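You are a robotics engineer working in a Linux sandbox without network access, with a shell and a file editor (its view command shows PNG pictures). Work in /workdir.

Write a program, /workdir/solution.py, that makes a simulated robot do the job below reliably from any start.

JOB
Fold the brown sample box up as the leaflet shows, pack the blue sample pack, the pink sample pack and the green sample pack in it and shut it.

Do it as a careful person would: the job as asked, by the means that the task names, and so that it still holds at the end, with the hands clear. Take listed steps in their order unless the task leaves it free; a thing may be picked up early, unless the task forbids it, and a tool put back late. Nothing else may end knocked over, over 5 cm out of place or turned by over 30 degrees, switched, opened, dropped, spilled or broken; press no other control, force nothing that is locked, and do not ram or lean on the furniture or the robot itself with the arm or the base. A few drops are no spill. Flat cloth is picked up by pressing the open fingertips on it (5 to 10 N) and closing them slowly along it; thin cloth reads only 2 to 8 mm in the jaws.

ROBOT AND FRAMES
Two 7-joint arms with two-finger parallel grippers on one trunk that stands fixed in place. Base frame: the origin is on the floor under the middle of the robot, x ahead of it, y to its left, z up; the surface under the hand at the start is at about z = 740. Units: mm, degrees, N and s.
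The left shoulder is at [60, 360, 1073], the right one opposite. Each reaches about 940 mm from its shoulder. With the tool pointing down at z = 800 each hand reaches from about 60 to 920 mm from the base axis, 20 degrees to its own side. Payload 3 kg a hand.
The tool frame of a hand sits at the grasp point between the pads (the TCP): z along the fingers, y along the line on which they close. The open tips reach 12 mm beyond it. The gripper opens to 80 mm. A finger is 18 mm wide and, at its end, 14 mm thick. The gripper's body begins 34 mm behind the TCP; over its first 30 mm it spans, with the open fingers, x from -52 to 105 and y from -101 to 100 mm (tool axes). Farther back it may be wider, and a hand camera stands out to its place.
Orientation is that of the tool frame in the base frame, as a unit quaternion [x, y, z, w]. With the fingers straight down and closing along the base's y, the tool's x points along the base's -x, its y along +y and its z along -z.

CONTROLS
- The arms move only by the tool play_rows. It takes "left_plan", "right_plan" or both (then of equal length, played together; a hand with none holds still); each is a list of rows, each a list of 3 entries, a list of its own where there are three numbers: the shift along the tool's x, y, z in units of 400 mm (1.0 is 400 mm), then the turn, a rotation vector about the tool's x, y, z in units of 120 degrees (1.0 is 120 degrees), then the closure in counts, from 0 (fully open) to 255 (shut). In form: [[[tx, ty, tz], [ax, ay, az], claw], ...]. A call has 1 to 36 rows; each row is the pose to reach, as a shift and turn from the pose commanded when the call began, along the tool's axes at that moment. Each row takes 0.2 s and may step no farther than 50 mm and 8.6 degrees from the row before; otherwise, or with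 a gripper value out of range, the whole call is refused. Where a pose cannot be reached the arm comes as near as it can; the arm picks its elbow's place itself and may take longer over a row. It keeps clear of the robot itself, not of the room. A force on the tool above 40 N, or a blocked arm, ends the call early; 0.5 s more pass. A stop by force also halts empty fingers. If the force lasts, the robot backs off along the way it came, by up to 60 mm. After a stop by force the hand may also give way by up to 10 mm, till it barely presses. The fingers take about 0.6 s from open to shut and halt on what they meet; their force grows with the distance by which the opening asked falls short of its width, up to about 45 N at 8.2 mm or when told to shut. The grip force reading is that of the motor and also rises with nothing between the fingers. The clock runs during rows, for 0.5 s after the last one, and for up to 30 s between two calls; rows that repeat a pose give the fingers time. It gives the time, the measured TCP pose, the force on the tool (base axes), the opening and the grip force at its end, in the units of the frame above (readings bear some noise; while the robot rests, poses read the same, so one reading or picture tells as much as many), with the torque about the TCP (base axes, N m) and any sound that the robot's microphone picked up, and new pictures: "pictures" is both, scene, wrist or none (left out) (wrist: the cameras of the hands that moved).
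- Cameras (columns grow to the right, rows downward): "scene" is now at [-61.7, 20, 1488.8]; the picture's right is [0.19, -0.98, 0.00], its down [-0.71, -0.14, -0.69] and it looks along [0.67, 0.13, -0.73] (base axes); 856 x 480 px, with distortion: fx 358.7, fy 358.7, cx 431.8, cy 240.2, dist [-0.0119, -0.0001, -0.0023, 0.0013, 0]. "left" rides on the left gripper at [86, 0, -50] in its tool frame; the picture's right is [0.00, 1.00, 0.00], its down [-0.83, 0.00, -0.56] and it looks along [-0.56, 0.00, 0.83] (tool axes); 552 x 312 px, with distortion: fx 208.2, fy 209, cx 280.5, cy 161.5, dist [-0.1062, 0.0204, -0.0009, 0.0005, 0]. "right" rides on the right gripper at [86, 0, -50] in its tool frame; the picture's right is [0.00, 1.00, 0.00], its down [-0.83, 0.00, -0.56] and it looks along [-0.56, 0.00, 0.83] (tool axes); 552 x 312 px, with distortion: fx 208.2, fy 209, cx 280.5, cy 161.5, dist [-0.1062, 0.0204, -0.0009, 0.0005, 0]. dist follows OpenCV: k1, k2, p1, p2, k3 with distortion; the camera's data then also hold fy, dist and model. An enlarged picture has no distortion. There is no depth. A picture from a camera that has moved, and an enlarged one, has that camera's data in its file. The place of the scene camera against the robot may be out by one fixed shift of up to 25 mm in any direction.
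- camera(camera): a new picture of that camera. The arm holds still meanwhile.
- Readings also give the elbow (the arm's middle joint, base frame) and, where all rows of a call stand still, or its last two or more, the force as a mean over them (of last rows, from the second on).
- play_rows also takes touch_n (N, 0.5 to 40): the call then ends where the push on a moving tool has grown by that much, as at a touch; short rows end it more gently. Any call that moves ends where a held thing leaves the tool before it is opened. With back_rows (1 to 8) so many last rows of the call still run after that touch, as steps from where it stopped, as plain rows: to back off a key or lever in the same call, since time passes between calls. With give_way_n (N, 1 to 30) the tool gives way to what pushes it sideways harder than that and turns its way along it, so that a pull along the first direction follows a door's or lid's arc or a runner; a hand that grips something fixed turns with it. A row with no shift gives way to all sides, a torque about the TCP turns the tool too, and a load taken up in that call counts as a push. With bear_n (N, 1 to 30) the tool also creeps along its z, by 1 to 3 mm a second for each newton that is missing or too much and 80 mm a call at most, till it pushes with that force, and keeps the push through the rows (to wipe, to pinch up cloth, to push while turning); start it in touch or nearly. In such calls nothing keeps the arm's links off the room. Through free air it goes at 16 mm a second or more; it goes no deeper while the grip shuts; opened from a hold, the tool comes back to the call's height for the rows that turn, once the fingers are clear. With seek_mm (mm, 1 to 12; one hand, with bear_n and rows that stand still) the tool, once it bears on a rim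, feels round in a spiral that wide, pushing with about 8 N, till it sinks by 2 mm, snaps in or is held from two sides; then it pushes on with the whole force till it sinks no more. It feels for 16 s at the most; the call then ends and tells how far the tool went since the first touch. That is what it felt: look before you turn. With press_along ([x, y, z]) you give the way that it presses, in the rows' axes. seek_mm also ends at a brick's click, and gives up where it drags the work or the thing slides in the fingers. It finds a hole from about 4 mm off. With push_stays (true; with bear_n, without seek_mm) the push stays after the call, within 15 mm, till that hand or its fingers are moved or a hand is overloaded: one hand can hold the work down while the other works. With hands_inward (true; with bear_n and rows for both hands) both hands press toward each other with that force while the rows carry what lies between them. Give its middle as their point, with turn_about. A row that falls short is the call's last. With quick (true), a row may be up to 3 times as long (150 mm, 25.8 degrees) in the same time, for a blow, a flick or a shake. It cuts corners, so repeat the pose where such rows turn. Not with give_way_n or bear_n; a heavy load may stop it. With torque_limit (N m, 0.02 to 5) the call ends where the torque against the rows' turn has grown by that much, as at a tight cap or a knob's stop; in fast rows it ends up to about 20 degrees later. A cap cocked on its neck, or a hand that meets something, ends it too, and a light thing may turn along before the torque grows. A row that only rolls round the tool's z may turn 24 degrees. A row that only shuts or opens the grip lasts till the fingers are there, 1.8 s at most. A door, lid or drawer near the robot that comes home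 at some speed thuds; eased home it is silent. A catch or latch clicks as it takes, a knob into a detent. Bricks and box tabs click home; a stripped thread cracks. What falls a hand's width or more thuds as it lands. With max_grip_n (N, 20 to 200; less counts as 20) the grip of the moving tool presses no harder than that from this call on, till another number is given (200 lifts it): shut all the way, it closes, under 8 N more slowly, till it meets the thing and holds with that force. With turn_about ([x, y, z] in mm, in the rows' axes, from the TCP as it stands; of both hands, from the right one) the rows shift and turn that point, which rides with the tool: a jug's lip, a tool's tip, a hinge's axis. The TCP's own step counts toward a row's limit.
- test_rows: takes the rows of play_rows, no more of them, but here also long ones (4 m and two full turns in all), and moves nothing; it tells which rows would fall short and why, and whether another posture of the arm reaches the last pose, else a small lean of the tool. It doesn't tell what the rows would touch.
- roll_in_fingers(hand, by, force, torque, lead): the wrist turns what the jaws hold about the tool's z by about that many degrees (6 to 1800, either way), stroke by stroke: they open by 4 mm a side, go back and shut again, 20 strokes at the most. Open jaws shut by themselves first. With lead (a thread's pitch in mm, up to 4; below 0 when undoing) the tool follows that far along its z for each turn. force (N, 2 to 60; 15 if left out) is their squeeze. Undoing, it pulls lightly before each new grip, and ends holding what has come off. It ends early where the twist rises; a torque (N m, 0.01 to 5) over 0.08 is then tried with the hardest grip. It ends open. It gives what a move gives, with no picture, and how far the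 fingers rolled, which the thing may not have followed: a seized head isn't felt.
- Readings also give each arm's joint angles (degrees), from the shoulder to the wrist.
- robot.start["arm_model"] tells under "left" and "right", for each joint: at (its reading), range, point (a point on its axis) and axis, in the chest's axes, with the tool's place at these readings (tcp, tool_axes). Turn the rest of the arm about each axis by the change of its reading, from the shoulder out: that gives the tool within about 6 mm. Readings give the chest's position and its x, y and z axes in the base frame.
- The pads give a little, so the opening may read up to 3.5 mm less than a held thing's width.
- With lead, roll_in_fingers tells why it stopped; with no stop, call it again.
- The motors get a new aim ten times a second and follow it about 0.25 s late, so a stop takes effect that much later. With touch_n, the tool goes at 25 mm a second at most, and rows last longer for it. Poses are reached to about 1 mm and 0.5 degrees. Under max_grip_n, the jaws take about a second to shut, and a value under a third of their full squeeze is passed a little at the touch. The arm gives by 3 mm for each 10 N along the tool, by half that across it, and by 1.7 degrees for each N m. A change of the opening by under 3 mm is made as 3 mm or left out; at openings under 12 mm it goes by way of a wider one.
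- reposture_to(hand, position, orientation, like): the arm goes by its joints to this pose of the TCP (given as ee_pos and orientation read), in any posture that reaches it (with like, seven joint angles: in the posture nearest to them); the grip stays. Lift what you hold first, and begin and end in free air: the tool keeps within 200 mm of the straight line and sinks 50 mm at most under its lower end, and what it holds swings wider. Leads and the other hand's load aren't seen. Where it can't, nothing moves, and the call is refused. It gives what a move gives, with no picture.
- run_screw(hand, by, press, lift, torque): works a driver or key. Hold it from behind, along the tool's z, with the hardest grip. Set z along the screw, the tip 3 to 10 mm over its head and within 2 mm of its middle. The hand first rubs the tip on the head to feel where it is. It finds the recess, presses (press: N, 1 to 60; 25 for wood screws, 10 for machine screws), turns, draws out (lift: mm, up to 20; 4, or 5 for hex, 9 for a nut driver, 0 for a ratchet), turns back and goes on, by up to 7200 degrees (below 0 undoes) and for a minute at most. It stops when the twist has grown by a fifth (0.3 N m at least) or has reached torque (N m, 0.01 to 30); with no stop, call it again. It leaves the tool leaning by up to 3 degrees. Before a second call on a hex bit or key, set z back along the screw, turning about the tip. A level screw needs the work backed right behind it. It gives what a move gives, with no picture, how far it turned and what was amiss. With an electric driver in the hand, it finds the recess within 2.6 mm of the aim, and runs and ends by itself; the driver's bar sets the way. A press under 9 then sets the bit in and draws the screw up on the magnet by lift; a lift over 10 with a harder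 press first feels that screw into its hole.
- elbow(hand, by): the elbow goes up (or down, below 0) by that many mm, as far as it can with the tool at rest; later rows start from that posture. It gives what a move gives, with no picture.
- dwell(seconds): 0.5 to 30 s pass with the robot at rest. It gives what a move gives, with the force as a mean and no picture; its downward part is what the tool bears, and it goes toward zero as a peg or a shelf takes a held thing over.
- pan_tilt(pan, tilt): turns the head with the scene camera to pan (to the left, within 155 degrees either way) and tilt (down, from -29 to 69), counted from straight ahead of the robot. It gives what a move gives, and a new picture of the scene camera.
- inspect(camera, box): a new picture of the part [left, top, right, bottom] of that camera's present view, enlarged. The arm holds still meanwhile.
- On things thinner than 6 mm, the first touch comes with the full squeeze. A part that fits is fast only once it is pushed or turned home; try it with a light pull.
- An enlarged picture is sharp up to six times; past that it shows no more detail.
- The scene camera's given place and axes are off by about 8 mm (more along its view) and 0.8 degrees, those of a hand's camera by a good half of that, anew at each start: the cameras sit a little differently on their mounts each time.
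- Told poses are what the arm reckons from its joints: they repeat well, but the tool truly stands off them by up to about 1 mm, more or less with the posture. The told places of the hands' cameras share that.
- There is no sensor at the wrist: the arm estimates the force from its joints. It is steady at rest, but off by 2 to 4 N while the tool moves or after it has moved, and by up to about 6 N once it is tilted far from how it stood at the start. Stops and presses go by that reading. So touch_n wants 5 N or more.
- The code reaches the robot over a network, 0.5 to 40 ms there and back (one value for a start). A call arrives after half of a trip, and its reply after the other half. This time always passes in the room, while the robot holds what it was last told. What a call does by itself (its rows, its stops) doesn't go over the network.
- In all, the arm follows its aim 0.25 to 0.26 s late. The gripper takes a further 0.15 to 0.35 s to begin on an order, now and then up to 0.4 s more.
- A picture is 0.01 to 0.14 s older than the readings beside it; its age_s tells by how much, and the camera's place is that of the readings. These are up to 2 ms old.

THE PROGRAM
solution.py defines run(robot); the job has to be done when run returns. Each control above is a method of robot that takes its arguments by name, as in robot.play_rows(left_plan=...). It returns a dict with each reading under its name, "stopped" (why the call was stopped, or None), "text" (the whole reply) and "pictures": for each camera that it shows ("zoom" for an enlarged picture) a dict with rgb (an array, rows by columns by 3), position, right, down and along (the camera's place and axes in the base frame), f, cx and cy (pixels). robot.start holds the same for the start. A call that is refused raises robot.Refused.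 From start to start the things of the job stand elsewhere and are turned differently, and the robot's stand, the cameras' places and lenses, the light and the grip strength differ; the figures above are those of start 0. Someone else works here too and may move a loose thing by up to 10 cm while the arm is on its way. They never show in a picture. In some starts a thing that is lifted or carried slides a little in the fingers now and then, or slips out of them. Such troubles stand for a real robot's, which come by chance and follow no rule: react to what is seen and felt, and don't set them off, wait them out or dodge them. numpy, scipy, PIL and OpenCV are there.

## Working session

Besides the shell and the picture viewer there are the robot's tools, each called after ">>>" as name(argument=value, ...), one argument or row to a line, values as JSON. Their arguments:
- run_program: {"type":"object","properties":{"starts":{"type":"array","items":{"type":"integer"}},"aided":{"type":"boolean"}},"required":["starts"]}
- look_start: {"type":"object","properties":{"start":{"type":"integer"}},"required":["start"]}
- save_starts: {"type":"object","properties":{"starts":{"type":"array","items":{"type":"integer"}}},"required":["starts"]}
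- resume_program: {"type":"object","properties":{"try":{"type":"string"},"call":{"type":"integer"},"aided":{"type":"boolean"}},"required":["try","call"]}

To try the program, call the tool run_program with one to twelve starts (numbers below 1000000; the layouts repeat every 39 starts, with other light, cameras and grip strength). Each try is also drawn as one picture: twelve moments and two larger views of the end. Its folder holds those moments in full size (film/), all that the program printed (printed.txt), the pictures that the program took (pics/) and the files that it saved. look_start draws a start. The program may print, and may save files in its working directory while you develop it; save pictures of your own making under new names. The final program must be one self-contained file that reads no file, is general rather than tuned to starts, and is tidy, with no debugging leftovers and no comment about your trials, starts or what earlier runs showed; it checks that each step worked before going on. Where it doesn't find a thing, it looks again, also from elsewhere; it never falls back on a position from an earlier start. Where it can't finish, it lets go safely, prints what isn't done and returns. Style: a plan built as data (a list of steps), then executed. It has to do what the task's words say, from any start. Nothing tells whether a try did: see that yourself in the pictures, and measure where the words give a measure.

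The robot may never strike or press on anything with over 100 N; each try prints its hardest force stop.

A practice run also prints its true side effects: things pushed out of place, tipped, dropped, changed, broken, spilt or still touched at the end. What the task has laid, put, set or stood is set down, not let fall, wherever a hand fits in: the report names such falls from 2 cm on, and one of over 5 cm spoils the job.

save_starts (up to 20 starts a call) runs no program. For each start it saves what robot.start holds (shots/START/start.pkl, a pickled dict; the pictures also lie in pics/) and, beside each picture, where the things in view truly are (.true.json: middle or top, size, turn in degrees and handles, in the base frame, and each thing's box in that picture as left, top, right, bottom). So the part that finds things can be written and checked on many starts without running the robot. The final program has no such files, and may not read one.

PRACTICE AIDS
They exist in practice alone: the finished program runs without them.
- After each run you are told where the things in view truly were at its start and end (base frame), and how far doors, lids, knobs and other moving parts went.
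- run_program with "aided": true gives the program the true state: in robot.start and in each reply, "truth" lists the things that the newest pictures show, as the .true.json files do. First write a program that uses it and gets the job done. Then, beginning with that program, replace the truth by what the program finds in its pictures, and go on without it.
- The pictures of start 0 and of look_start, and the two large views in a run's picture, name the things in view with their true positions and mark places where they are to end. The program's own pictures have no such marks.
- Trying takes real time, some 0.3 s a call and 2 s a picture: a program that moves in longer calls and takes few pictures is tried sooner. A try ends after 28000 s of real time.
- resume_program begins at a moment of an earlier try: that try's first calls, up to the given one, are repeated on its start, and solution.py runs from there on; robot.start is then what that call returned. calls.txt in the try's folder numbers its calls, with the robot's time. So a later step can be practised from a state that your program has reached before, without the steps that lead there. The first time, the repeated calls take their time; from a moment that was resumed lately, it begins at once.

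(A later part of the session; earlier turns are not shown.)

```bash
cd /workdir && sed -n 470,960p solution.py
```

```text
class Camera:
    """What is learnt about a camera: how it sits on its mount (shift, then turn) and the tint it gives the table."""

    def __init__(self, spread):
        self.spread, self.error, self.tint = np.repeat(spread, 3), np.zeros(6), np.zeros(2)


class View:
    """A picture without distortion, and the camera that took it."""

    def __init__(self, picture, camera):
        self.camera, rgb = camera, picture['rgb']
        fx, fy = picture['f'], picture.get('fy', picture['f'])
        self.K = np.array([(fx, 0, picture['cx']), (0, fy, picture['cy']), (0, 0, 1)])
        if 'dist' in picture:
            rgb = cv2.undistort(rgb, self.K, vec(*picture['dist']))
        self.told_place = vec(*picture['position'])
        self.told_axes = np.column_stack([picture[axis] for axis in ('right', 'down', 'along')])
        levels = np.log(cv2.GaussianBlur(rgb.astype(np.float32), (0, 0), 0.8) + 4)
        self.shape, self.light, self.tint = rgb.shape[:2], levels.mean(2), levels @ TINT_AXES
        self.correct(camera.error)

    def correct(self, error):
        self.eye = self.told_place + self.told_axes @ error[:3]
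        self.axes = self.told_axes @ Rotation.from_rotvec(np.radians(error[3:])).as_matrix()

    def project(self, points):
        rays = (points - self.eye) @ self.axes @ self.K.T
        return rays[..., :2] / np.maximum(rays[..., 2:], 1)

    def on_level(self, rays, height):
        return self.eye + rays * (TABLE + height - self.eye[2]) / np.minimum(rays[..., 2:], -1e-3)

    def points_at(self, pixels, height):
        return self.on_level(np.insert(pixels, 2, 1, axis=-1) @ np.linalg.inv(self.K).T @ self.axes.T, height)

    def from_above(self, image, height=0):
        return sample(image, self.project(np.dstack([MAP_X, MAP_Y, np.full_like(MAP_X, TABLE + height)])))

    def likeness(self, name):
        """From 1 for pixels of this tint to -1 for those of another one."""
        tint = self.tint - self.camera.tint.astype(np.float32)
        off = {n: np.hypot(tint[..., 0] - a, tint[..., 1] - b) for n, (a, b) in TINTS.items()}
        own, size = off.pop(name), np.hypot(*TINTS[name])
        rival = np.minimum(np.min(list(off.values()), axis=0), size)
        return np.clip((rival - own) / size * 1.6, -1, 1).astype(np.float32)

    def covered(self, bodies):
        return filled(self.shape, [self.project(corners) for corners in bodies])

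    def learn_tint(self, card):
        self.camera.tint = np.median(self.tint[self.covered(card) > 0], axis=0) - TINTS['card']


# ---------------------------------------------------------------------------- finding the box

def search_table(view, angles, near, yaws):
    """Where on the table a box of this shape covers most card, to a few mm and degrees, and what share."""
    half = int(360 / GRID)
    card = np.pad(view.from_above(view.likeness('card')), half)
    found = []
    for yaw in yaws:
        shadows = [view.on_level(corners - view.eye, 0) - near.origin
                   for corners in solids(placed_panels(Frame(near.x, near.y, yaw), angles))]
        stencil = filled((2 * half + 1,) * 2, [points[:, 1::-1] / GRID + half for points in shadows])
        _, score, _, (column, line) = cv2.minMaxLoc(cv2.matchTemplate(card, stencil.astype(np.float32), cv2.TM_CCORR))
        found.append((score - abs(wrap(yaw - near.yaw)), Frame(MAP_X[line, column], MAP_Y[line, column], yaw),
                      score / stencil.sum()))
    return max(found, key=lambda entry: entry[0])[1:]


Fit = namedtuple('Fit', 'score box angles')


class BoxMatcher:
    """Scores a box against an enlarged picture: card within its outline, dotted flutes along its cut edges."""

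    def __init__(self, view):
        self.view, self.card = view, view.likeness('card')
        xx, yy, xy = (cv2.Sobel(view.light, cv2.CV_32F, *order) for order in ((2, 0), (0, 2), (1, 1)))
        dots = cv2.GaussianBlur(np.sqrt(np.abs(xx * yy - xy * xy)), (0, 0), 1.3)
        self.flutes = np.minimum(dots, 0.4) * cv2.dilate((self.card > 0).astype(np.uint8), disc(3)) - 0.08

    def score(self, box, angles):
        places = placed_panels(box, angles)
        mask = self.view.covered(solids(places))
        points, facing = visible_cut_edges(places, self.view.eye)
        edges = sample(self.flutes, self.view.project(points)) @ np.minimum(2 * facing, 1)
        return cv2.mean(self.card, mask)[0] * cv2.countNonZero(mask) + 80 * edges

    def refine(self, box, angles, names, step):
        def unpack(values):
            return Frame(*values[:3]), {**angles, **dict(zip(names, values[3:]))}

        values, score = climb(lambda v: self.score(*unpack(v)), [box.x, box.y, box.yaw] + [angles[n] for n in names],
                              step * vec(1, 1, 0.5, *[1.5] * len(names)), 2)
        return Fit(score, *unpack(values))

    def fit(self, box, angles, loose):
        """Each loose panel is tried at all angles, and taken to be at another one only for a clear gain."""
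        score, box, angles = self.refine(box, angles, [], 3)
        for name in loose:
            trials = [{**angles, name: angle} for angle in np.arange(0, 112, 2.5)]
            gains = [self.score(box, trial) - 4 * min(abs(trial[name] - angles[name]), 20) for trial in trials]
            if max(gains) > score:
                angles = trials[np.argmax(gains)]
                score = self.score(box, angles)
        return self.refine(box, angles, loose, 1.5)


def outline_in(view, blank, reach_px):
    """Points of the flat blank's outline, with the place and the normal of the edge that the view shows for each."""
    points, outward = BLANK_OUTLINE
    hidden_face = ((view.eye - blank.to_base(points)) * (outward @ blank.R.T)).sum(1) < 0
    points = points + UP * CARD / 2 * hidden_face[:, None]
    pixels = view.project(blank.to_base(points))
    along = view.project(blank.to_base(points + np.cross(UP, outward))) - pixels
    normals = along[:, ::-1] * (1, -1) / np.linalg.norm(along, axis=1, keepdims=True)
    normals *= np.sign(((view.project(blank.to_base(points + outward)) - pixels) * normals).sum(1, keepdims=True))
    ways = np.linspace(-reach_px, reach_px, 41)
    profiles = sample(view.likeness('card'), pixels[:, None] + ways[:, None] * normals[:, None], np.nan)
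    clean = (profiles[:, :5].mean(1) > 0.4) & (profiles[:, -5:].mean(1) < -0.4) & np.isfinite(profiles).all(1)
    edge = pixels + normals * reach_px * profiles.mean(1, keepdims=True)
    return points[clean], edge[clean], normals[clean]


def calibrate(views, blanks):
    """Finds the blank's place and each camera's error together, from the outline in all the views."""
    cameras = list(dict.fromkeys(view.camera for view in views))
    spread = np.concatenate([camera.spread for camera in cameras])

    def misses(values):
        blank, errors = Frame(*values[:3]), dict(zip(cameras, values[3:].reshape(-1, 6)))
        found = [values[3:] / spread]
        for view, (points, edge, normals) in zip(views, outlines):
            view.correct(errors[view.camera])
            off = ((view.project(blank.to_base(points)) - edge) * normals).sum(1)
            found.append(0.5 * off / (1 + off ** 2) ** 0.25)
        return np.concatenate(found)

    values = np.concatenate([(blanks[-1].x, blanks[-1].y, blanks[-1].yaw)] + [camera.error for camera in cameras])
    for reach_px in (9, 5, 4):
        outlines = [outline_in(view, blank, reach_px) for view, blank in zip(views, blanks)]
        values = least_squares(misses, values).x
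        miss = np.sqrt(np.mean(misses(values) ** 2))
        blanks = [Frame(*values[:3])] * len(views)
    for camera, error in zip(cameras, values[3:].reshape(-1, 6)):
        camera.error = error
    return blanks[0] if miss < 0.4 and min(len(points) for points, _, _ in outlines) > 100 else None


def bare_table(view):
    """The cells of the map that show the table, which is greener than what is round it."""
    redness = view.from_above(view.tint[..., 0] - np.float32(view.camera.tint[0]) - 0.03)
    return cv2.GaussianBlur(redness, (0, 0), 1.0) < -0.002


def table_edges(table):
    """x of the table's front edge and y of its left one."""
    xs, ys = MAP_X[:, 0], MAP_Y[0]
    share = table[:, (ys > -600) & (ys < 280)].mean(1)
    steps = (share[6:] - share[:-6])[xs[3:-3] < 650]
    front = xs[3 + np.argmax(np.convolve(steps, np.ones(5), 'same'))] + 12     # its front face is in view too
    share = table[(xs > front + 10) & (xs < front + 300)].mean(0)
    steps = (share[:-6] - share[6:]) * (ys[3:-3] > 150)
    return front, ys[3 + np.argmax(np.convolve(steps, np.ones(5), 'same'))]


# -------------------------------------------------------------------------- finding the packs

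def pack_patches(view, allowed, height=PACK[2]):
    """For each colour, the hull of the patch at an allowed place that has the most of it."""
    patches, taken = {}, np.zeros(view.shape, np.uint8)
    for colour in ('pink', 'green', 'blue'):       # blue comes last: all labels have a blue band
        likeness = view.likeness(colour)
        pixels = cv2.medianBlur(((likeness > 0) & (taken == 0)).astype(np.uint8), 3)
        _, labels, stats, _ = cv2.connectedComponentsWithStats(cv2.dilate(pixels, disc(6)))
        most = 450       # mm2
        for label in np.flatnonzero(stats[1:, cv2.CC_STAT_AREA] > 250) + 1:
            patch = (labels == label) & (pixels > 0)
            hull = cv2.convexHull(np.argwhere(patch)[:, ::-1].astype(np.float32))[:, 0]
            points, fill = view.points_at(hull, height), likeness[patch].sum() / max(cv2.contourArea(hull), 1)
            area = cv2.contourArea(points[:, :2].astype(np.float32))
            if fill > 0.15 and most < area * fill and area < 15000 and allowed(points.mean(0)):
                most, patches[colour] = area * fill, hull
        if colour in patches:
            taken |= cv2.dilate(filled(view.shape, [patches[colour]]), disc(1))
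    return patches


def rough_pack(view, patch, underside=0):
    (x, y), (a, b), angle = cv2.minAreaRect(view.points_at(patch, underside + 13)[:, :2].astype(np.float32))
    return Pack(x, y, angle if a > b else angle + 90, underside)


class Sighting:
    """A pack's patch in a view; hidden marks where something nearer may cover more of it."""

    def __init__(self, view, patch, hidden=0):
        inside = filled(view.shape, [patch])
        self.view, self.area = view, inside.sum()
        self.worth = cv2.GaussianBlur(np.where(inside, 1, hidden - 1.0).astype(np.float32), (0, 0), 1.0)

    def score(self, pack):
        mask = self.view.covered([pack.corners()])
        return cv2.mean(self.worth, mask)[0] * cv2.countNonZero(mask) / self.area


def fit_pack(sightings, guess, steps):
    """Lays the pack's outline on its patches; steps are along it, across it, in yaw, in height and in pitch."""
    def unpack(values):
        return Pack(*guess.to_base((*values[:2], 0))[:2], *values[2:])

    values, score = climb(lambda v: np.mean([sighting.score(unpack(v)) for sighting in sightings]),
                          (0, 0, guess.yaw, guess.underside, guess.pitch), steps)
    return unpack(values), score


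# -------------------------------------------------------------------------------------- eyes

class Eyes:
    """Keeps track of the table, the box and the packs."""

    def __init__(self, arms):
        self.arms = arms
        self.cameras = {'scene': Camera((15, 0.8)), 'left': Camera((4, 0.45)), 'right': Camera((4, 0.45))}
        self.edge = self.left = self.box = None     # the table's front edge and left edge, the box frame
        self.obstacles = None                       # points taken up by the leaflet, or beyond the table
        self.angles, self.packs, self.sightings = dict.fromkeys(PANELS, 0.0), {}, {}
        self.window = self.card_seen = None         # the last close look at the box

    def view(self, camera):
        return View(self.arms.call('camera', camera=camera)['pictures'][camera], self.cameras[camera])

    def enlarged(self):
        reply = self.arms.call('inspect', camera='scene', box=self.window)
        return View(reply['pictures']['zoom'], self.cameras['scene'])

    def close_look(self, wide, bodies):
        pixels = wide.project(np.concatenate(bodies))
        size = np.array([250, 140])
        corner = np.clip((pixels.min(0) + pixels.max(0) - size) / 2, 0, wide.shape[::-1] - size).astype(int)
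        self.window = [*corner.tolist(), *(corner + size).tolist()]
        view = self.enlarged()
        self.card_seen = cv2.dilate((view.likeness('card') > -0.3).astype(np.uint8), disc(2))
        return view

    def box_in_place(self):
        """A box that has been moved shows card where there was none."""
        fresh = ((self.enlarged().likeness('card') > 0.4) & (self.card_seen == 0)).astype(np.uint8)
        return cv2.morphologyEx(fresh, cv2.MORPH_OPEN, disc(1)).sum() < 200

    def view_from_above(self, hand, target, bearing):
        """The hand's camera looks at target from this bearing, as far as the arm reaches."""
        way = target[:2] + 110 * heading(bearing) - SHOULDER[hand]
        place = SHOULDER[hand] + unit(way) * min(np.linalg.norm(way), 740)
        self.arms.travel({hand: Pose(vec(*place, TABLE + 240), axes(-UP, vec(*(place - target[:2]), 0)), 80)}, 240)
        self.arms.wait(0.5)
        return self.view(hand)

    def panned_views(self):
        for pan in (-4, -4, -35, 25):
            yield View(self.arms.call('pan_tilt', pan=pan, tilt=48)['pictures']['scene'], self.cameras['scene'])

    def find_blank(self):
        for wide in self.panned_views():
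            wide.camera.tint = np.median(wide.tint, axis=(0, 1)) - ROOM_TINT
            blank, share = search_table(wide, self.angles, Frame(600, -100, 180), range(0, 360, 3))
            if share > 0.5:
                return wide, blank
        raise Trouble('the flat box is nowhere to be seen')

    def blank_in(self, view, rough):
        """The card also tells the camera's colour cast."""
        view.learn_tint(solids(placed_panels(rough, self.angles)))
        blank, _ = search_table(view, self.angles, rough, rough.yaw + np.arange(-4, 5))
        view.learn_tint(solids(placed_panels(blank, self.angles)))
        return blank

    def survey(self):
        """Finds the flat blank, and learns the cameras' errors by looking at it from several sides."""
        for _ in range(3):
            wide, rough = self.find_blank()
            views = [self.close_look(wide, solids(placed_panels(rough, self.angles)))]
            for hand, bearings in (('right', (290, 225, 160)), ('left', (110, 190))):
                views += [self.view_from_above(hand, rough.to_base((0, 70, 0)), bearing) for bearing in bearings]
                self.arms.park(hand)
            if self.box_in_place():
                self.box = calibrate(views, [self.blank_in(view, rough) for view in views])
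                if self.box:
                    return self.map_table()
        raise Trouble('the views of the flat box do not agree')

    def map_table(self):
        view = self.view('scene')
        table = bare_table(view)
        self.edge, self.left = table_edges(table)
        self.look()
        bodies = solids(placed_panels(self.box, self.angles)) + [pack.corners() for pack in self.packs.values()]
        known = view.from_above(cv2.dilate(view.covered(bodies), disc(2))) > 0
        unknown = (~table & ~known & (MAP_X > self.edge + 100)).astype(np.uint8)
        large = cv2.morphologyEx(unknown, cv2.MORPH_OPEN, disc(10)) > 0
        self.obstacles = np.column_stack([MAP_X[large], MAP_Y[large]])

    def find_box(self, guesses):
        """A wide view that shows the box and, for each guess at its angles, its rough place and how well it fits."""
        for wide in chain([self.view('scene')], self.panned_views()):
            found = [(*search_table(wide, angles, self.box, self.box.yaw + np.arange(-180, 180, 4)), angles)
                     for angles in guesses]
            if max(share for _, share, _ in found) > 0.3:
                return wide, found
        raise Trouble('the box is nowhere to be seen')

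    def look(self, shapes=()):
        """Measures the box and the packs anew; shapes are the angles that some panels may have got to."""
        loose = [name for name in PANELS if shapes and all(name in shape for shape in shapes)]
        if self.angles['back wall'] > 10 and 'back wall' not in loose:
            loose.insert(0, 'back wall')      # it sags under the lid's weight
        wide, found = self.find_box([{**self.angles, **shape} for shape in ({}, *shapes)])
        box, _, angles = max(found, key=lambda entry: entry[1])
        close = self.close_look(wide, solids(placed_panels(box, angles)))
        matcher = BoxMatcher(close)
        fits = [matcher.fit(box, angles, loose) for box, _, angles in found]
        _, self.box, self.angles = max(fits, key=lambda fit: fit.score)
        if self.angles['lid'] < 10:
            self.find_packs(wide, close)

    def on_table(self, point, margin=-35):
        return self.edge + margin < point[0] < self.edge + 560 and -800 < point[1] < self.left - margin

    def in_tray(self, pack):
        x, y, _ = self.box.to_local(pack.origin)
        return abs(x) < SIDE_X and abs(y) < END_Y

    def lying_flat(self, view, patch):
        return rough_pack(view, patch, CARD * self.in_tray(rough_pack(view, patch)))

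    def packs_in(self, view):
        """The packs that lie wholly within the view, taken to lie flat, each with its sighting."""
        def distance(points):
            return np.linalg.norm((points.mean(0) - view.eye)[:2])

        patches, found = pack_patches(view, self.on_table), {}
        walls = [body for body in solids(placed_panels(self.box, self.angles)) if body[:, 2].max() > TABLE + 15]
        rough = {colour: self.lying_flat(view, patch) for colour, patch in patches.items()}
        for colour, patch in patches.items():
            if patch.min() > 3 and (patch.max(0) < np.subtract(view.shape[::-1], 4)).all():
                nearer = [body for body in walls + [pack.corners() for pack in rough.values()]
                          if distance(body) < distance(rough[colour].corners()) - 10]
                sighting = Sighting(view, patch, view.covered(nearer))
                found[colour] = fit_pack([sighting], rough[colour], (4, 4, 4, 0, 0))[0], sighting
        return found

    def find_packs(self, *views):
        """Later views count for more.  A pack in the tray may be covered; for any other, the left hand looks round."""
        found = {c: (pack, self.sightings[c]) for c, pack in self.packs.items() if self.in_tray(pack)}
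        for view in views:
            found.update(self.packs_in(view))
        for x, y, bearing in ((170, 300, 150), (170, 50, 150), (330, 100, 130), (170, -250, 120)):
            if len(found) < len(COLOURS):
                found = {**self.packs_in(self.view_from_above('left', vec(self.edge + x, y), bearing)), **found}
        self.arms.park()
        if len(found) < len(COLOURS):
            raise Trouble(' and '.join(f'the {c} pack' for c in COLOURS if c not in found) + ' cannot be found')
        for colour in COLOURS:
            self.packs[colour], self.sightings[colour] = found[colour]

    def pack_below(self, hand, colour):
        """A pack whose outline is not that of a flat one leans on something; the earlier view then helps."""
        view, last = self.view(hand), self.packs[colour]
        patch = pack_patches(view, lambda point: np.linalg.norm(point - last.origin) < 200).get(colour)
        if patch is None:
            raise Trouble(f'the {colour} pack is no longer there')
        sighting, start = Sighting(view, patch), rough_pack(view, patch, 25)
        pack, score = fit_pack([sighting], self.lying_flat(view, patch), (4, 4, 4, 0, 0))
        if score < 0.86:
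            both = [sighting, self.sightings[colour]]
            fits = [fit_pack(both, Pack(start.x, start.y, yaw, 25, 25), (4,) * 5) for yaw in range(0, 360, 45)]
            raised, better = max(fits, key=lambda fit: fit[1])
            if better > score and raised.underside > pack.underside + 5:
                pack = raised
        self.packs[colour] = pack
        return pack

    def pack_in_hand(self, hand, colour):
        """Where the held pack is; it may have slid along the pads."""
        view, pose = self.view(hand), self.arms.measured(hand)
        yaw = np.degrees(np.arctan2(pose.R[1, 0], pose.R[0, 0]))
        held = Pack(*pose.p[:2], yaw, pose.p[2] - TABLE - TIP - GRIP_HEIGHT)
        patch = pack_patches(view, lambda point: True, held.underside + PACK[2] / 2).get(colour)
        if patch is None or self.packs[colour].pitch:
            return held
        return fit_pack([Sighting(view, patch)], held, (6, 0, 0, 0, 0))[0]


# ------------------------------------------------------------------- reach, and poses at a pack

def reach(hand, point):
    return np.linalg.norm(point[:2] - SHOULDER[hand])


def within_reach(hand, pose):
    """Goes by the wrist, which stands about 205 mm behind the TCP."""
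    return reach(hand, pose.p - pose.R[:, 2] * 205) < 770


def in_upright_reach(point, margin=0):
    return UPRIGHT_REACH[0] + margin < reach('left', point) < UPRIGHT_REACH[1] - margin


def footprint(frame, length=PACK[0], width=PACK[1]):
    return frame.to_base([(a * length / 2, b * width / 2, 0) for a in (-1, 1) for b in (-1, 1)])


def jaws_round(pack):
    """The footprint of jaws that stand open 8 mm to either side of the pack."""
    return footprint(pack, 2 * HALF_PAD, PACK[1] + 2 * (8 + FINGER))


def grasp(pack, gap):
    camera = 1 if abs(wrap(pack.yaw - 80)) < 90 else -1
    return pack.tool(vec(0, 0, pack.underside + GRIP_HEIGHT), -UP, vec(camera, 0, 0), gap)


# ------------------------------------------------------------------------- poses at the box

def pressing(box, spot, camera, lean=(0, 0), angle=0, height=CARD):
    """Shut fingers standing on the card at spot, the hand leaning toward lean by angle."""
    c, s = heading(angle)
    R = axes(-UP * c - vec(*lean, 0) * s, vec(*camera, 0))
    corners = np.array([R @ vec(a * HALF_PAD, b * FINGER, TIP) for a in (-1, 1) for b in (-1, 1)])
    lowest = corners[corners[:, 2] < corners[:, 2].min() + 0.5].mean(0)
    return Pose(box.to_base(vec(*spot, height) - lowest), box.R @ R, 0)


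def across(box, point, lean, gap, camera, x=0):
    """Jaws that close in the box's y-z plane, their tips round point (y, z), leaning to the lid's end."""
    c, s = heading(lean)
    return box.tool(vec(x, *point), vec(0, -s, -c), vec(camera, 0, 0), gap)


def poking(box, point, lean, camera, corner):
    """Shut fingers with one long edge of their tips (corner: 1 front, -1 back) at point (y, z)."""
    c, s = heading(lean)
    front = vec(0, -c, s)
    return box.tool(vec(0, *point) - front * corner * HALF_PAD, vec(0, -s, -c), front * camera)


def on_lid(wall, lid, along, out=CARD / 2):
    """(y, z) on the lid's outer face, for these angles of the back wall and the lid."""
    return (vec(END_Y, CARD / 2) + WALL * heading(wall) + along * heading(wall + lid)
            + out * heading(wall + lid - 90))


def on_flap(lid, flap, along, out=CARD / 2):
    return on_lid(90, lid, LID, 0) + along * heading(90 + lid + flap) + out * heading(lid + flap)


def on_inner_wall(wall, roll, along):
    """(y, z) on the inner wall's outer face, its two upper creases being bent by roll each."""
    reach = (WALL * heading(wall) + WALL_TOP * heading(wall + roll) + along * heading(wall + 2 * roll)
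             + CARD / 2 * heading(wall + 2 * roll - 90))
    return vec(-END_Y - reach[0], CARD / 2 + reach[1])


# A panel that is swung up by the lifter while the other hand holds the card down at spot, leaning
# away by slant.  The lifter cants toward side so that one corner of its tips leads, and leans
# outward as the panel rises (lean: angles of the panel, leans at them).
Crease = namedtuple('Crease', 'lifter hinge outward length side cant lean spot away slant')
NEAR_LEAN, FAR_LEAN = ((40, 90), (0, 20)), ((70, 130), (0, 12))
LEFTWARD, RIGHTWARD = (0, -1), (0, 1)
CREASES = {
    'near wing': Crease('left', (WING_X, 210), (1, 0), WING, LEFTWARD, 12, NEAR_LEAN, (-45, 272), RIGHTWARD, 16),
    'far wing': Crease('right', (-WING_X, 252), (-1, 0), WING, RIGHTWARD, 12, FAR_LEAN, (40, 210), LEFTWARD, 16),
    'flap': Crease('right', (0, END_Y + WALL + LID), (0, 1), FLAP, (1, 0), 10, ((40, 90), (0, 15)),
                   (0, 180), LEFTWARD, 12),
    'front wall': Crease('left', (0, -END_Y), (0, -1), WALL + WALL_TOP + INNER_WALL, (1, 0), 12, NEAR_LEAN,
                         (0, 35), RIGHTWARD, 0),
}


def panel(side, name):
    return ('near ' if side > 0 else 'far ') + name


def facing_side(box):
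    return 1 if box.R[0, 0] < 0 else -1
```

```bash
cd /workdir && sed -n 960,1380p solution.py
```

```text
def side_crease(box, side):
    """How a side wall is raised where the blank lies, with each hand keeping to its own side."""
    facing, outward = side == facing_side(box), box.R[:, 0] * side
    lifter = 'left' if outward[1] > (-0.05 if facing else 0.05) else 'right'
    left = np.sign(box.R[1, 1])
    own = left if lifter == 'left' else -left
    shift = left * np.clip(reach('left', box.origin) - 700, 0, 35)
    spot = (-35 * side, shift - 20 * own)
    slant = np.clip((reach(other(lifter), box.to_base((*spot, 0))) - 735) / 2.8, 16, 30)
    return Crease(lifter, (side * SIDE_X, shift + 20 * own), (side, 0), WALL, (0, own), 12,
                  NEAR_LEAN if facing else FAR_LEAN, spot, (0, -own), slant)


def holding(box, crease, wall=0):
    """A spot on the lid rises with the angle of the back wall."""
    camera = np.negative(crease.outward) if crease.slant else (-1, 0)
    rise = (crease.spot[1] - END_Y) * (heading(wall) - heading(0))
    return pressing(box, crease.spot, camera, crease.away, crease.slant).moved(box.R @ vec(0, *rise))


class Swing:
    """Poses of a fingertip's corner in the plane in which a panel swings about its crease."""

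    def __init__(self, box, crease):
        self.box, self.crease = box, crease
        self.hinge, self.out = vec(*crease.hinge, CARD / 2), vec(*crease.outward, 0)

    def at(self, point, lean=0):
        R = axes(-UP, self.out)
        side = np.sign(R[:, 1] @ vec(*self.crease.side, 0))
        R = turn(np.cross(UP, self.out), lean) @ R @ turn(UP, side * 20) @ turn((1, 0, 0), side * self.crease.cant)
        corner = self.hinge + self.out * point[0] + UP * point[1]
        return Pose(self.box.to_base(corner - R @ vec(-HALF_PAD, side * FINGER, TIP)), self.box.R @ R, 0)

    def under(self, angle, short=0):
        """The point of the panel's outer face that lies short of its free edge by so much."""
        return (self.crease.length - short) * heading(angle) + CARD / 2 * heading(angle - 90)

    def pressed(self, arms):
        """How far the panel holds the lifter back from its aim; a mm is about 2.5 N."""
        return arms.given(self.crease.lifter) @ self.box.R @ self.out

    def pushing(self, angle, bite):
        lean, depth = np.interp(angle, *self.crease.lean), 13
        if angle > 90 - lean:
            return self.at(self.under(angle, depth) + bite * heading(angle + 90), lean)
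        point = self.under(angle) - vec(bite, 0) - depth * heading(90 - lean)
        return self.at((point[0], max(point[1], 1.5)), lean)


# ---------------------------------------------------------------------------------- the job

class Job:
    def __init__(self, robot):
        self.arms = Arms(robot)
        self.eyes = Eyes(self.arms)
        self.station = self.berth = None       # where the box is folded, and where it is packed
        self.trouble = ''                      # what went wrong in the last attempt
        self.wall_seated = False               # a pinch of the front wall draws its tabs up a little

    # ---- common moves

    def look_round(self):
        try:
            for hand in HANDS:
                self.arms.settle(hand)
        except Trouble:
            self.arms.let_go()      # where the joints find no way, rows do
        self.eyes.survey()
        self.choose_station()

    def withdraw(self):
        with suppress(Trouble):
            self.arms.let_go()

    def approach(self, goals, height=110):
        """Brings the hands to the box and makes sure that it still is where it was seen."""
        self.arms.travel(goals, height)
        if not self.eyes.box_in_place():
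            raise Trouble('the box has been moved')

    def hold_down(self, hand, pose, force):
        free, self.arms.holder = self.arms.force(hand), hand
        self.arms.go(hand, pose.raised(-force / 3), step=4)
        self.arms.bear(hand, force, free)

    # ---- making room

    def choose_station(self):
        """Within easy reach, with room for the hands behind the box and for the packs to its left."""
        edge, y, (xs, ys) = self.eyes.edge, min(-40, self.eyes.left - 345), self.eyes.obstacles.T
        behind = xs[(ys > y - 330) & (ys < y + 80)].min(initial=MAP_X.max())
        self.station = Frame(np.clip(min(570, behind - 255), edge + 80, edge + 190), y, 180)
        self.berth = Frame(max(self.station.x, edge + 115), y, 180)

    def blank_route(self):
        """Places of the blank on its way; one that lies the wrong way round swings over the front edge."""
        box, route = self.eyes.box, []
        if abs(wrap(box.yaw - 180)) > 75:
            yaws = sweep(wrap(box.yaw), 180, 90)
            route = [Frame(self.eyes.edge + 125, min(box.y, -200), yaw) for yaw in yaws]
        return route + [self.station]

    def work_zone(self):
        outline = [(s * x, y, 0) for s in (-1, 1) for x, y in ((140, -137), (90, -184), (140, 265), (80, 322))]
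        stops = [self.eyes.box] + self.blank_route()
        points = [a.toward(b, k).to_base(outline) for a, b in zip(stops, stops[1:]) for k in np.linspace(0, 1, 6)]
        points.append(self.station.to_base([(40, -205, 0), (-40, -205, 0), (155, -145, 0), (-155, -145, 0)]))
        return np.concatenate(points)

    def packs_in_the_way(self, margin=8):
        zone = self.work_zone()
        return [c for c, pack in self.eyes.packs.items() if clearance(footprint(pack), zone) < margin]

    def free_spot(self, colour):
        """The nearest place for this pack outside the work zone where all packs can still be gripped."""
        def cost(spot):
            """A pack that lies out of reach needs room to be dragged in."""
            crowding = sum(max(0, 230 - spot.distance(pack)) for pack in others if not in_upright_reach(pack.origin))
            return spot.distance(eyes.packs[colour]) + 80 * (spot.yaw == 0) + 3 * crowding

        eyes, zone = self.eyes, self.work_zone()
        others = [pack for c, pack in eyes.packs.items() if c != colour]
        spots = [Pack(x, y, yaw) for yaw in (0, 90) for x in np.arange(eyes.edge + 45, eyes.edge + 350, 15)
                 for y in np.arange(self.station.y + 170, eyes.left - 40, 12)]
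        for spot in sorted(spots, key=cost):
            if (in_upright_reach(spot.origin, 25) and clearance(footprint(spot), zone) > 14
                    and all(clearance(a(spot), b(pack)) > 6 for pack in others
                            for a, b in ((footprint, footprint), (jaws_round, footprint), (footprint, jaws_round)))):
                return spot
        raise Trouble(f'there is no free place for the {colour} pack')

    def lay_aside(self, colour):
        spot = self.free_spot(colour)
        self.pick(colour)
        self.put(colour, spot)

    def clear_packs(self):
        self.lay_aside(min(self.packs_in_the_way(), key=lambda c: reach('left', self.eyes.packs[c].origin)))

    def first_side_in_reach(self):
        box = self.eyes.box
        crease = side_crease(box, facing_side(box))
        return ('out of reach' not in self.trouble
                and within_reach(other(crease.lifter), holding(box, crease))
                and within_reach(crease.lifter, Swing(box, crease).at((crease.length, 0)))
                and within_reach(crease.lifter, Swing(box, crease).pushing(142, 2)))

    def drag_blank(self):
        """Shut fingers press lightly on the flat blank and take it along, though not all the way."""
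        arms, box = self.arms, self.eyes.box
        way = vec(max(self.station.x, self.eyes.edge + 150), self.station.y, TABLE) - box.origin
        way *= min(105 / np.linalg.norm(way), 1.5)
        start = pressing(Frame(*(box.origin - way / 4)[:2], 0), (0, 0), RIGHT_OF_ROBOT)
        self.approach({'right': start.raised(8)})
        self.hold_down('right', start, 5)
        arms.go('right', arms.aim['right'].moved(way), step=3, bear_n=5)
        arms.go('right', start.moved(way).raised(25), step=8)

    def slide_box(self, route):
        """Takes the box by a raised side wall and slides it along the route."""
        def pinch(place, gap):
            wall = vec(side * heading(angle)[0], 0, heading(angle)[1])
            return place.tool(vec(side * SIDE_X, 0, CARD / 2) + wall * 26, -wall, vec(0, camera, 0), gap)

        arms, place = self.arms, self.eyes.box
        side = max((1, -1), key=lambda s: self.eyes.angles[panel(s, 'side')] + 10 * s)
        angle, camera = self.eyes.angles[panel(side, 'side')], 0
        for goal in route:
            best = np.sign(place.toward(goal, 0.5).R[:2, 1] @ RIGHT_OF_ROBOT)
            if best != camera:
                if camera:
                    arms.grip('right', 30)
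                    arms.go('right', arms.aim['right'].raised(40))
                come = arms.travel if camera else self.approach
                camera = best
                come({'right': pinch(place, 30).raised(40)}, 80)
                arms.go('right', pinch(place, 30), step=15)
                arms.grip('right', 0)
            arms.go('right', *[pinch(place.toward(goal, s), 0).raised(1) for s in np.linspace(0, 1, 15)[1:]], step=15)
            place = goal
        arms.grip('right', 30)
        arms.go('right', arms.aim['right'].raised(50))

    # ---- folding

    def holder_arc(self, crease):
        """The way on which the holder lays the raised lid on the table; the tray tips up meanwhile."""
        return [holding(self.eyes.box, crease, wall).raised(6) for wall in sweep(54, 0, 6)]

    def close_in(self, crease, pose):
        """Brings the holder just over its spot, and the lifter to pose."""
        holder = self.arms.holder = other(crease.lifter)
        if crease.spot[1] > END_Y:
            arc = self.holder_arc(crease)
            self.approach({holder: arc[0]})
            self.arms.go(holder, *arc, step=15)
            self.arms.travel({crease.lifter: pose})
        else:
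            self.approach({holder: holding(self.eyes.box, crease).raised(6), crease.lifter: pose})

    def raise_edge(self, swing, top, attempt):
        """Holds the card down, presses a fingertip's corner against the panel's cut edge and lifts it."""
        def felt_level(point, height):
            """How much higher than thought a surface lies that the fingertip has come to rest on."""
            return arms.measured(lifter).p[2] - swing.at((point, height - CARD / 2)).p[2]

        arms, crease = self.arms, swing.crease
        lifter, holder, hold, start = crease.lifter, other(crease.lifter), holding(swing.box, crease), crease.length + 6
        overhang = self.eyes.edge - swing.box.to_base(swing.hinge + swing.out * crease.length)[0]
        self.close_in(crease, swing.at((start, 4)))
        free = arms.force(holder)
        if abs(overhang) < 18:
            # By the table's edge the fingertip has to pass just over the table: it feels the card's height.
            spot = crease.length - 34
            arms.go(lifter, *[swing.at(point) for point in ((start, 18), (spot, 18), (spot, 4))], step=20)
            arms.go(lifter, swing.at((spot, -0.5)), step=3)
            swing.hinge[2] += felt_level(spot, CARD)
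            arms.go(lifter, *[swing.at(point) for point in ((spot, 18), (start, 18), (start, 4))], step=20)
        low = -CARD / 2 + (-1.5 if overhang >= 18 else 0.5 if overhang > -18 else -2)
        arms.move({holder: [hold.raised(-7)], lifter: [swing.at((start, low))]}, step=3)
        arms.bear(holder, 23, free)
        if overhang <= -18:
            # On the table it slides along just touching.
            swing.hinge[2] += felt_level(start, 0)
            arms.go(lifter, *[swing.at((start - way, -CARD / 2 - 0.7)) for way in (0, 2, 4, 6)])
            low = -CARD / 2 - 0.7 - np.clip(felt_level(start, 0) - 0.3, 0, 1.5)
        for bite in range(4, 15, 2):
            arms.go(lifter, swing.at((crease.length - bite, low)), step=2)
            if swing.pressed(arms) > 3.6:
                break
        if swing.pressed(arms) < 2:
            raise Trouble('the fingertip has missed the edge')
        swing.hinge += swing.out * (swing.pressed(arms) + 0.7 - bite)
        # Until the crease gives way, too light a press slips and too hard a one rides over the edge.
        # The arm is stiffer when it pulls toward the robot.
        press = (4.8 if (swing.box.R @ swing.out)[0] > 0.5 else 6.8) + (0, 0, 1, -1)[attempt % 4]
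        arms.go(lifter, *[swing.at(swing.under(a, np.interp(a, (18, 33), (press, 7)))
                                   + vec(0, low + CARD / 2 + min(a / 3, 2))) for a in sweep(3, top, 3)])

    def crease(self, name, top, dwell, attempt):
        """Bends a panel over to the angle top, from where it springs back part of the way."""
        arms, box, angle = self.arms, self.eyes.box, self.eyes.angles[name]
        crease = CREASES.get(name) or side_crease(box, 1 if name == 'near side' else -1)
        lifter, holder, swing, hold = crease.lifter, other(crease.lifter), Swing(box, crease), holding(box, crease)
        first = max(15, angle - 12)
        if angle < 18:
            self.raise_edge(swing, 60, attempt)
            if swing.pressed(arms) < 1.2:
                raise Trouble('the fingertip has slipped off the edge')
            height = swing.under(first)[1]
            arms.go(lifter, swing.at(swing.under(45) + vec(10, 4)), swing.at((crease.length + 8, height)),
                    swing.at((crease.length + 5, 1.5)), step=10)
        else:
            self.close_in(crease, swing.pushing(first, -6))
            self.hold_down(holder, hold, 22)
        arms.go(lifter, *[swing.pushing(a, np.interp(a, (60, 120), (6, 2))) for a in sweep(first, top, 5)])
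        arms.wait(dwell)
        back = [swing.pushing(a, 0) for a in np.linspace(top, top * 0.5, 6)]
        arms.go(lifter, *back, back[-1].raised(50))
        if crease.spot[1] > END_Y:
            arms.go(lifter, arms.aim[lifter].moved(box.R @ vec(*np.negative(crease.away), 1) * 80))
            arms.park(lifter)
            arms.go(holder, *self.holder_arc(crease)[::-1], step=15)
        else:
            arms.go(holder, hold.raised(70))

    def fold_ears(self, end, enough):
        """Pinches each ear of the front (end -1) or back (1) and rolls it in about its crease."""
        def pinch(side, angle, gap, up=0):
            c, s = heading(self.eyes.angles[panel(side, 'side')] + 3)
            wall, inward = vec(side * c, 0, s), vec(-side * s, 0, c)
            ear = vec(0, end, 0) * heading(angle)[0] + inward * heading(angle)[1]
            return box.tool(vec(side * SIDE_X, end * EAR_Y, CARD / 2) + wall * (26 + up) + ear * 30, -wall, ear, gap)

        arms, box, hand = self.arms, self.eyes.box, 'left' if end < 0 else 'right'
        hold = pressing(box, (0, 190 if end < 0 else -160), (0, -end), (0, -end), 10)
        ears = {side: self.eyes.angles[panel(side, 'front ear' if end < 0 else 'back ear')] for side in (-1, 1)}
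        for k, side in enumerate(side for side in ears if ears[side] < enough):
            start = ears[side]
            if k == 0:
                self.approach({other(hand): hold.raised(6), hand: pinch(side, start, 30, 35)})
                self.hold_down(other(hand), hold, 20)
                arms.go(hand, pinch(side, start, 30), step=15)
            else:
                arms.travel({hand: pinch(side, start, 30)}, 90)
            arms.grip(hand, 0)
            arms.go(hand, *[pinch(side, a, 0) for a in sweep(start, 142, 7.9)[1:]])
            arms.wait(4)
            arms.go(hand, *[pinch(side, a, 0) for a in sweep(142, 90, 7.9)[1:]])
            arms.go(hand, *[pinch(side, 90, 20)] * 3, pinch(side, 90, 20, 50))
        arms.go(other(hand), hold.raised(70))

    def press_back_ears(self, enough):
        """Pushes the back ears further in, so that they stay clear of the back wall."""
        def push(side, angle, off=0):
            c, s = heading(angle)
            point = (vec(side * SIDE_X, EAR_Y) + 40 * vec(-side * s, c) + (CARD / 2 + off) * vec(side * c, s)
                     + vec(-side * FINGER, HALF_PAD))
            return box.tool(vec(*point, 25), -UP, vec(0, 1, 0))

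        arms, box = self.arms, self.eyes.box
        hold = pressing(box, (0, -55), (0, -1), (0, -1), 10)
        ears = {side: self.eyes.angles[panel(side, 'back ear')] for side in (-1, 1)}
        for k, side in enumerate(side for side in ears if ears[side] < enough):
            start = push(side, ears[side], 10)
            if k == 0:
                self.approach({'left': hold.raised(6), 'right': start.raised(35)})
                self.hold_down('left', hold, 20)
            arms.travel({'right': start}, 80)
            arms.go('right', *[push(side, a) for a in sweep(ears[side], 163, 5)])
            arms.go('right', *[push(side, a) for a in sweep(160, 70, 10)])
        arms.move({'left': [hold.raised(80)], 'right': [arms.aim['right'].raised(60)]})

    def lift_front_wall(self, attempt):
        arms, box = self.arms, self.eyes.box
        self.raise_edge(Swing(box, CREASES['front wall']), 66, attempt)
        arms.go('left', arms.aim['left'].moved(box.R @ vec(0, -75, 5)), step=15)
        arms.go('right', arms.aim['right'].raised(85))

    def roll_front_wall(self):
        """The leading finger raises the front wall and rolls the inner wall over; the palm seats its tabs."""
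        def jaws(point, lean, gap, share=0):
            """Point lies at the leading (share 1) or trailing (-1) pad, or between them."""
            return across(box, point - share * gap / 2 * heading(lean), -lean, gap, 1, x=-45)

        def leading_back(point, lean):
            return jaws(point - FINGER * heading(lean), lean, 44, 1)

        def side_grip(gap, down=0):
            c, s = heading(87)
            wall = vec(c, 0, s)
            return box.tool(vec(SIDE_X, 50, CARD / 2) + wall * (24 - down),
                            -wall * heading(15)[0] - vec(0, heading(15)[1], 0), vec(0, 1, 0), gap)

        arms, box, angles = self.arms, self.eyes.box, self.eyes.angles
        start, rolled = min(angles['front wall'], 60), angles['wall top'] + angles['inner wall']
        over_the_top = [jaws(on_inner_wall(91, roll, 36), 20, 44, 1) for roll in (38, 43, 47)]
        if rolled < 22:
            path = [leading_back(on_inner_wall(start, 0, INNER_WALL) - vec(14, 12), 0)]
            path += [leading_back(on_inner_wall(a, 0, INNER_WALL) - vec(0, 12), 0) for a in sweep(start, 60, 10)]
            course = [(68, 3, 5), (78, 5, 10), (91, 7, 20)] + [(92, roll, 20) for roll in (12, 17, 22, 27, 33)]
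            path += [leading_back(on_inner_wall(wall, roll, 37 + roll / 5), lean) for wall, roll, lean in course]
            path += over_the_top
        elif rolled < 75:
            course = np.linspace((start - 14, rolled / 2, 22), (92, 33, 42), 9)
            path = [leading_back(on_inner_wall(*point), 20) for point in course] + over_the_top
        else:
            outer_face = [vec(-END_Y - 2, 0) + 41 * heading(180 - a) for a in sweep(start - 14, 90, 8)]
            leans = np.linspace(20, 36, len(outer_face))      # the leading finger passes over the free edge
            path = [jaws(point, lean, 70, -1) for point, lean in zip(outer_face, leans)]
            course = ((36, 62), (36, 53), (36, 44), (36, 44), (32, 44), (28, 44), (24, 44), (20, 44))
            path += [jaws(outer_face[-1], lean, gap, -1) for lean, gap in course]
        path += [jaws(vec(-83.5, z), lean, gap, -1) for z, lean, gap in (
            (35, 17, 44), (33, 13, 44), (31, 10, 41), (28, 7, 37), (26, 5, 33), (24, 2, 29), (23, 0, 25),
            (22, 0, 21), (21, 0, 17), (21, 0, 13))]
        self.approach({'right': side_grip(30).raised(40), 'left': path[0].raised(50)}, 150)
        arms.move({'right': [side_grip(30)], 'left': path[:1]}, step=15)
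        arms.grip('right', 0)
        free, arms.holder = arms.force('left'), 'right'
        arms.go('right', side_grip(0, 3))
        arms.go('left', *path[1:], step=8)
        if arms.width('left') > 36:
            raise Trouble('the inner wall has jammed between the fingers')
        self.drive_tabs_in(jaws(vec(-78.3, 20), 0, 0), free)
        arms.grip('left', 40)
        arms.go('left', arms.aim['left'].raised(65), step=15)
        arms.grip('right', 30)
        arms.go('right', arms.aim['right'].moved(box.R @ vec(0, 40, 70)))

    def drive_tabs_in(self, guide, free):
        """Where the tabs scrape on the floor, firm squeezes take them on to their slots.

        While the palm presses, the jaws only guide the inner wall: clamped, it could not slide down.
        If no click follows, it is guided more tightly, and lower down where the pads have more leverage.
        """
        arms, clicks = self.arms, self.arms.clicks
        for squeeze, widest, palm_clear in ((8.5, 10.3, 16), (6.5, 9.7, 6), (7.5, 9.7, 6), (6.5, 9.7, 6)):
            arms.go('left', *[guide.opened(squeeze)] * 4)
            for _ in range(4):
                if arms.width('left') < widest:
                    break
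                for gap in (0, 20, squeeze):
                    arms.go('left', *[guide.opened(gap)] * 4)
            arms.go('left', arms.aim['left'].raised(-palm_clear), step=4)
            arms.bear('left', 26, free)
            for _ in range(2):
                if arms.clicks < clicks + 2:
                    arms.go('left', *[arms.aim['left']] * 18, bear_n=30)
            arms.go('left', *[arms.aim['left'].opened(16)] * 18, bear_n=30)
            arms.go('left', arms.aim['left'].raised(17), step=3)
            if arms.clicks > clicks:
                break
            guide = arms.aim['left'].raised(4)

    def seat_front_wall(self):
        arms, box = self.arms, self.eyes.box
        top = across(box, (-EAR_Y, WALL + CARD), 0, 0, 1, x=-10)
        self.approach({'left': top.raised(10)})
        self.hold_down('left', top, 22)
        arms.go('left', *[arms.aim['left']] * 18, bear_n=30)
        self.wall_seated = abs(arms.measured('left').p[2] - top.p[2]) < 3
        arms.go('left', top.raised(30), step=5)

    def raise_back_wall(self):
        """The tray is tipped a little, so that a finger gets under the flap's edge and swings the lid up."""
        def pinch(tip, gap, up=0):
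            point = vec(-END_Y, 0) + 3.4 * heading(tip) + (28 + up) * heading(tip + 90)
            return across(box, point, -tip, gap, -1)

        def finger(angle, overlap, tip=0):
            """The camera has to be on top, which takes the wrist near the end of its range."""
            edge = vec(-END_Y, 0) + 2 * END_Y * heading(tip) + (WALL + LID + FLAP) * heading(angle)
            pose = poking(box, edge - overlap * heading(max(angle, 50)), 40, 1, 1)
            return pose._replace(R=pose.R @ turn(UP, -13))

        arms, box = self.arms, self.eyes.box
        aside = box.R @ vec(0, 70, 0)
        self.approach({'left': pinch(0, 30).raised(40), 'right': finger(8, 36, 10).moved(aside)})
        arms.go('left', pinch(0, 30), step=15)
```

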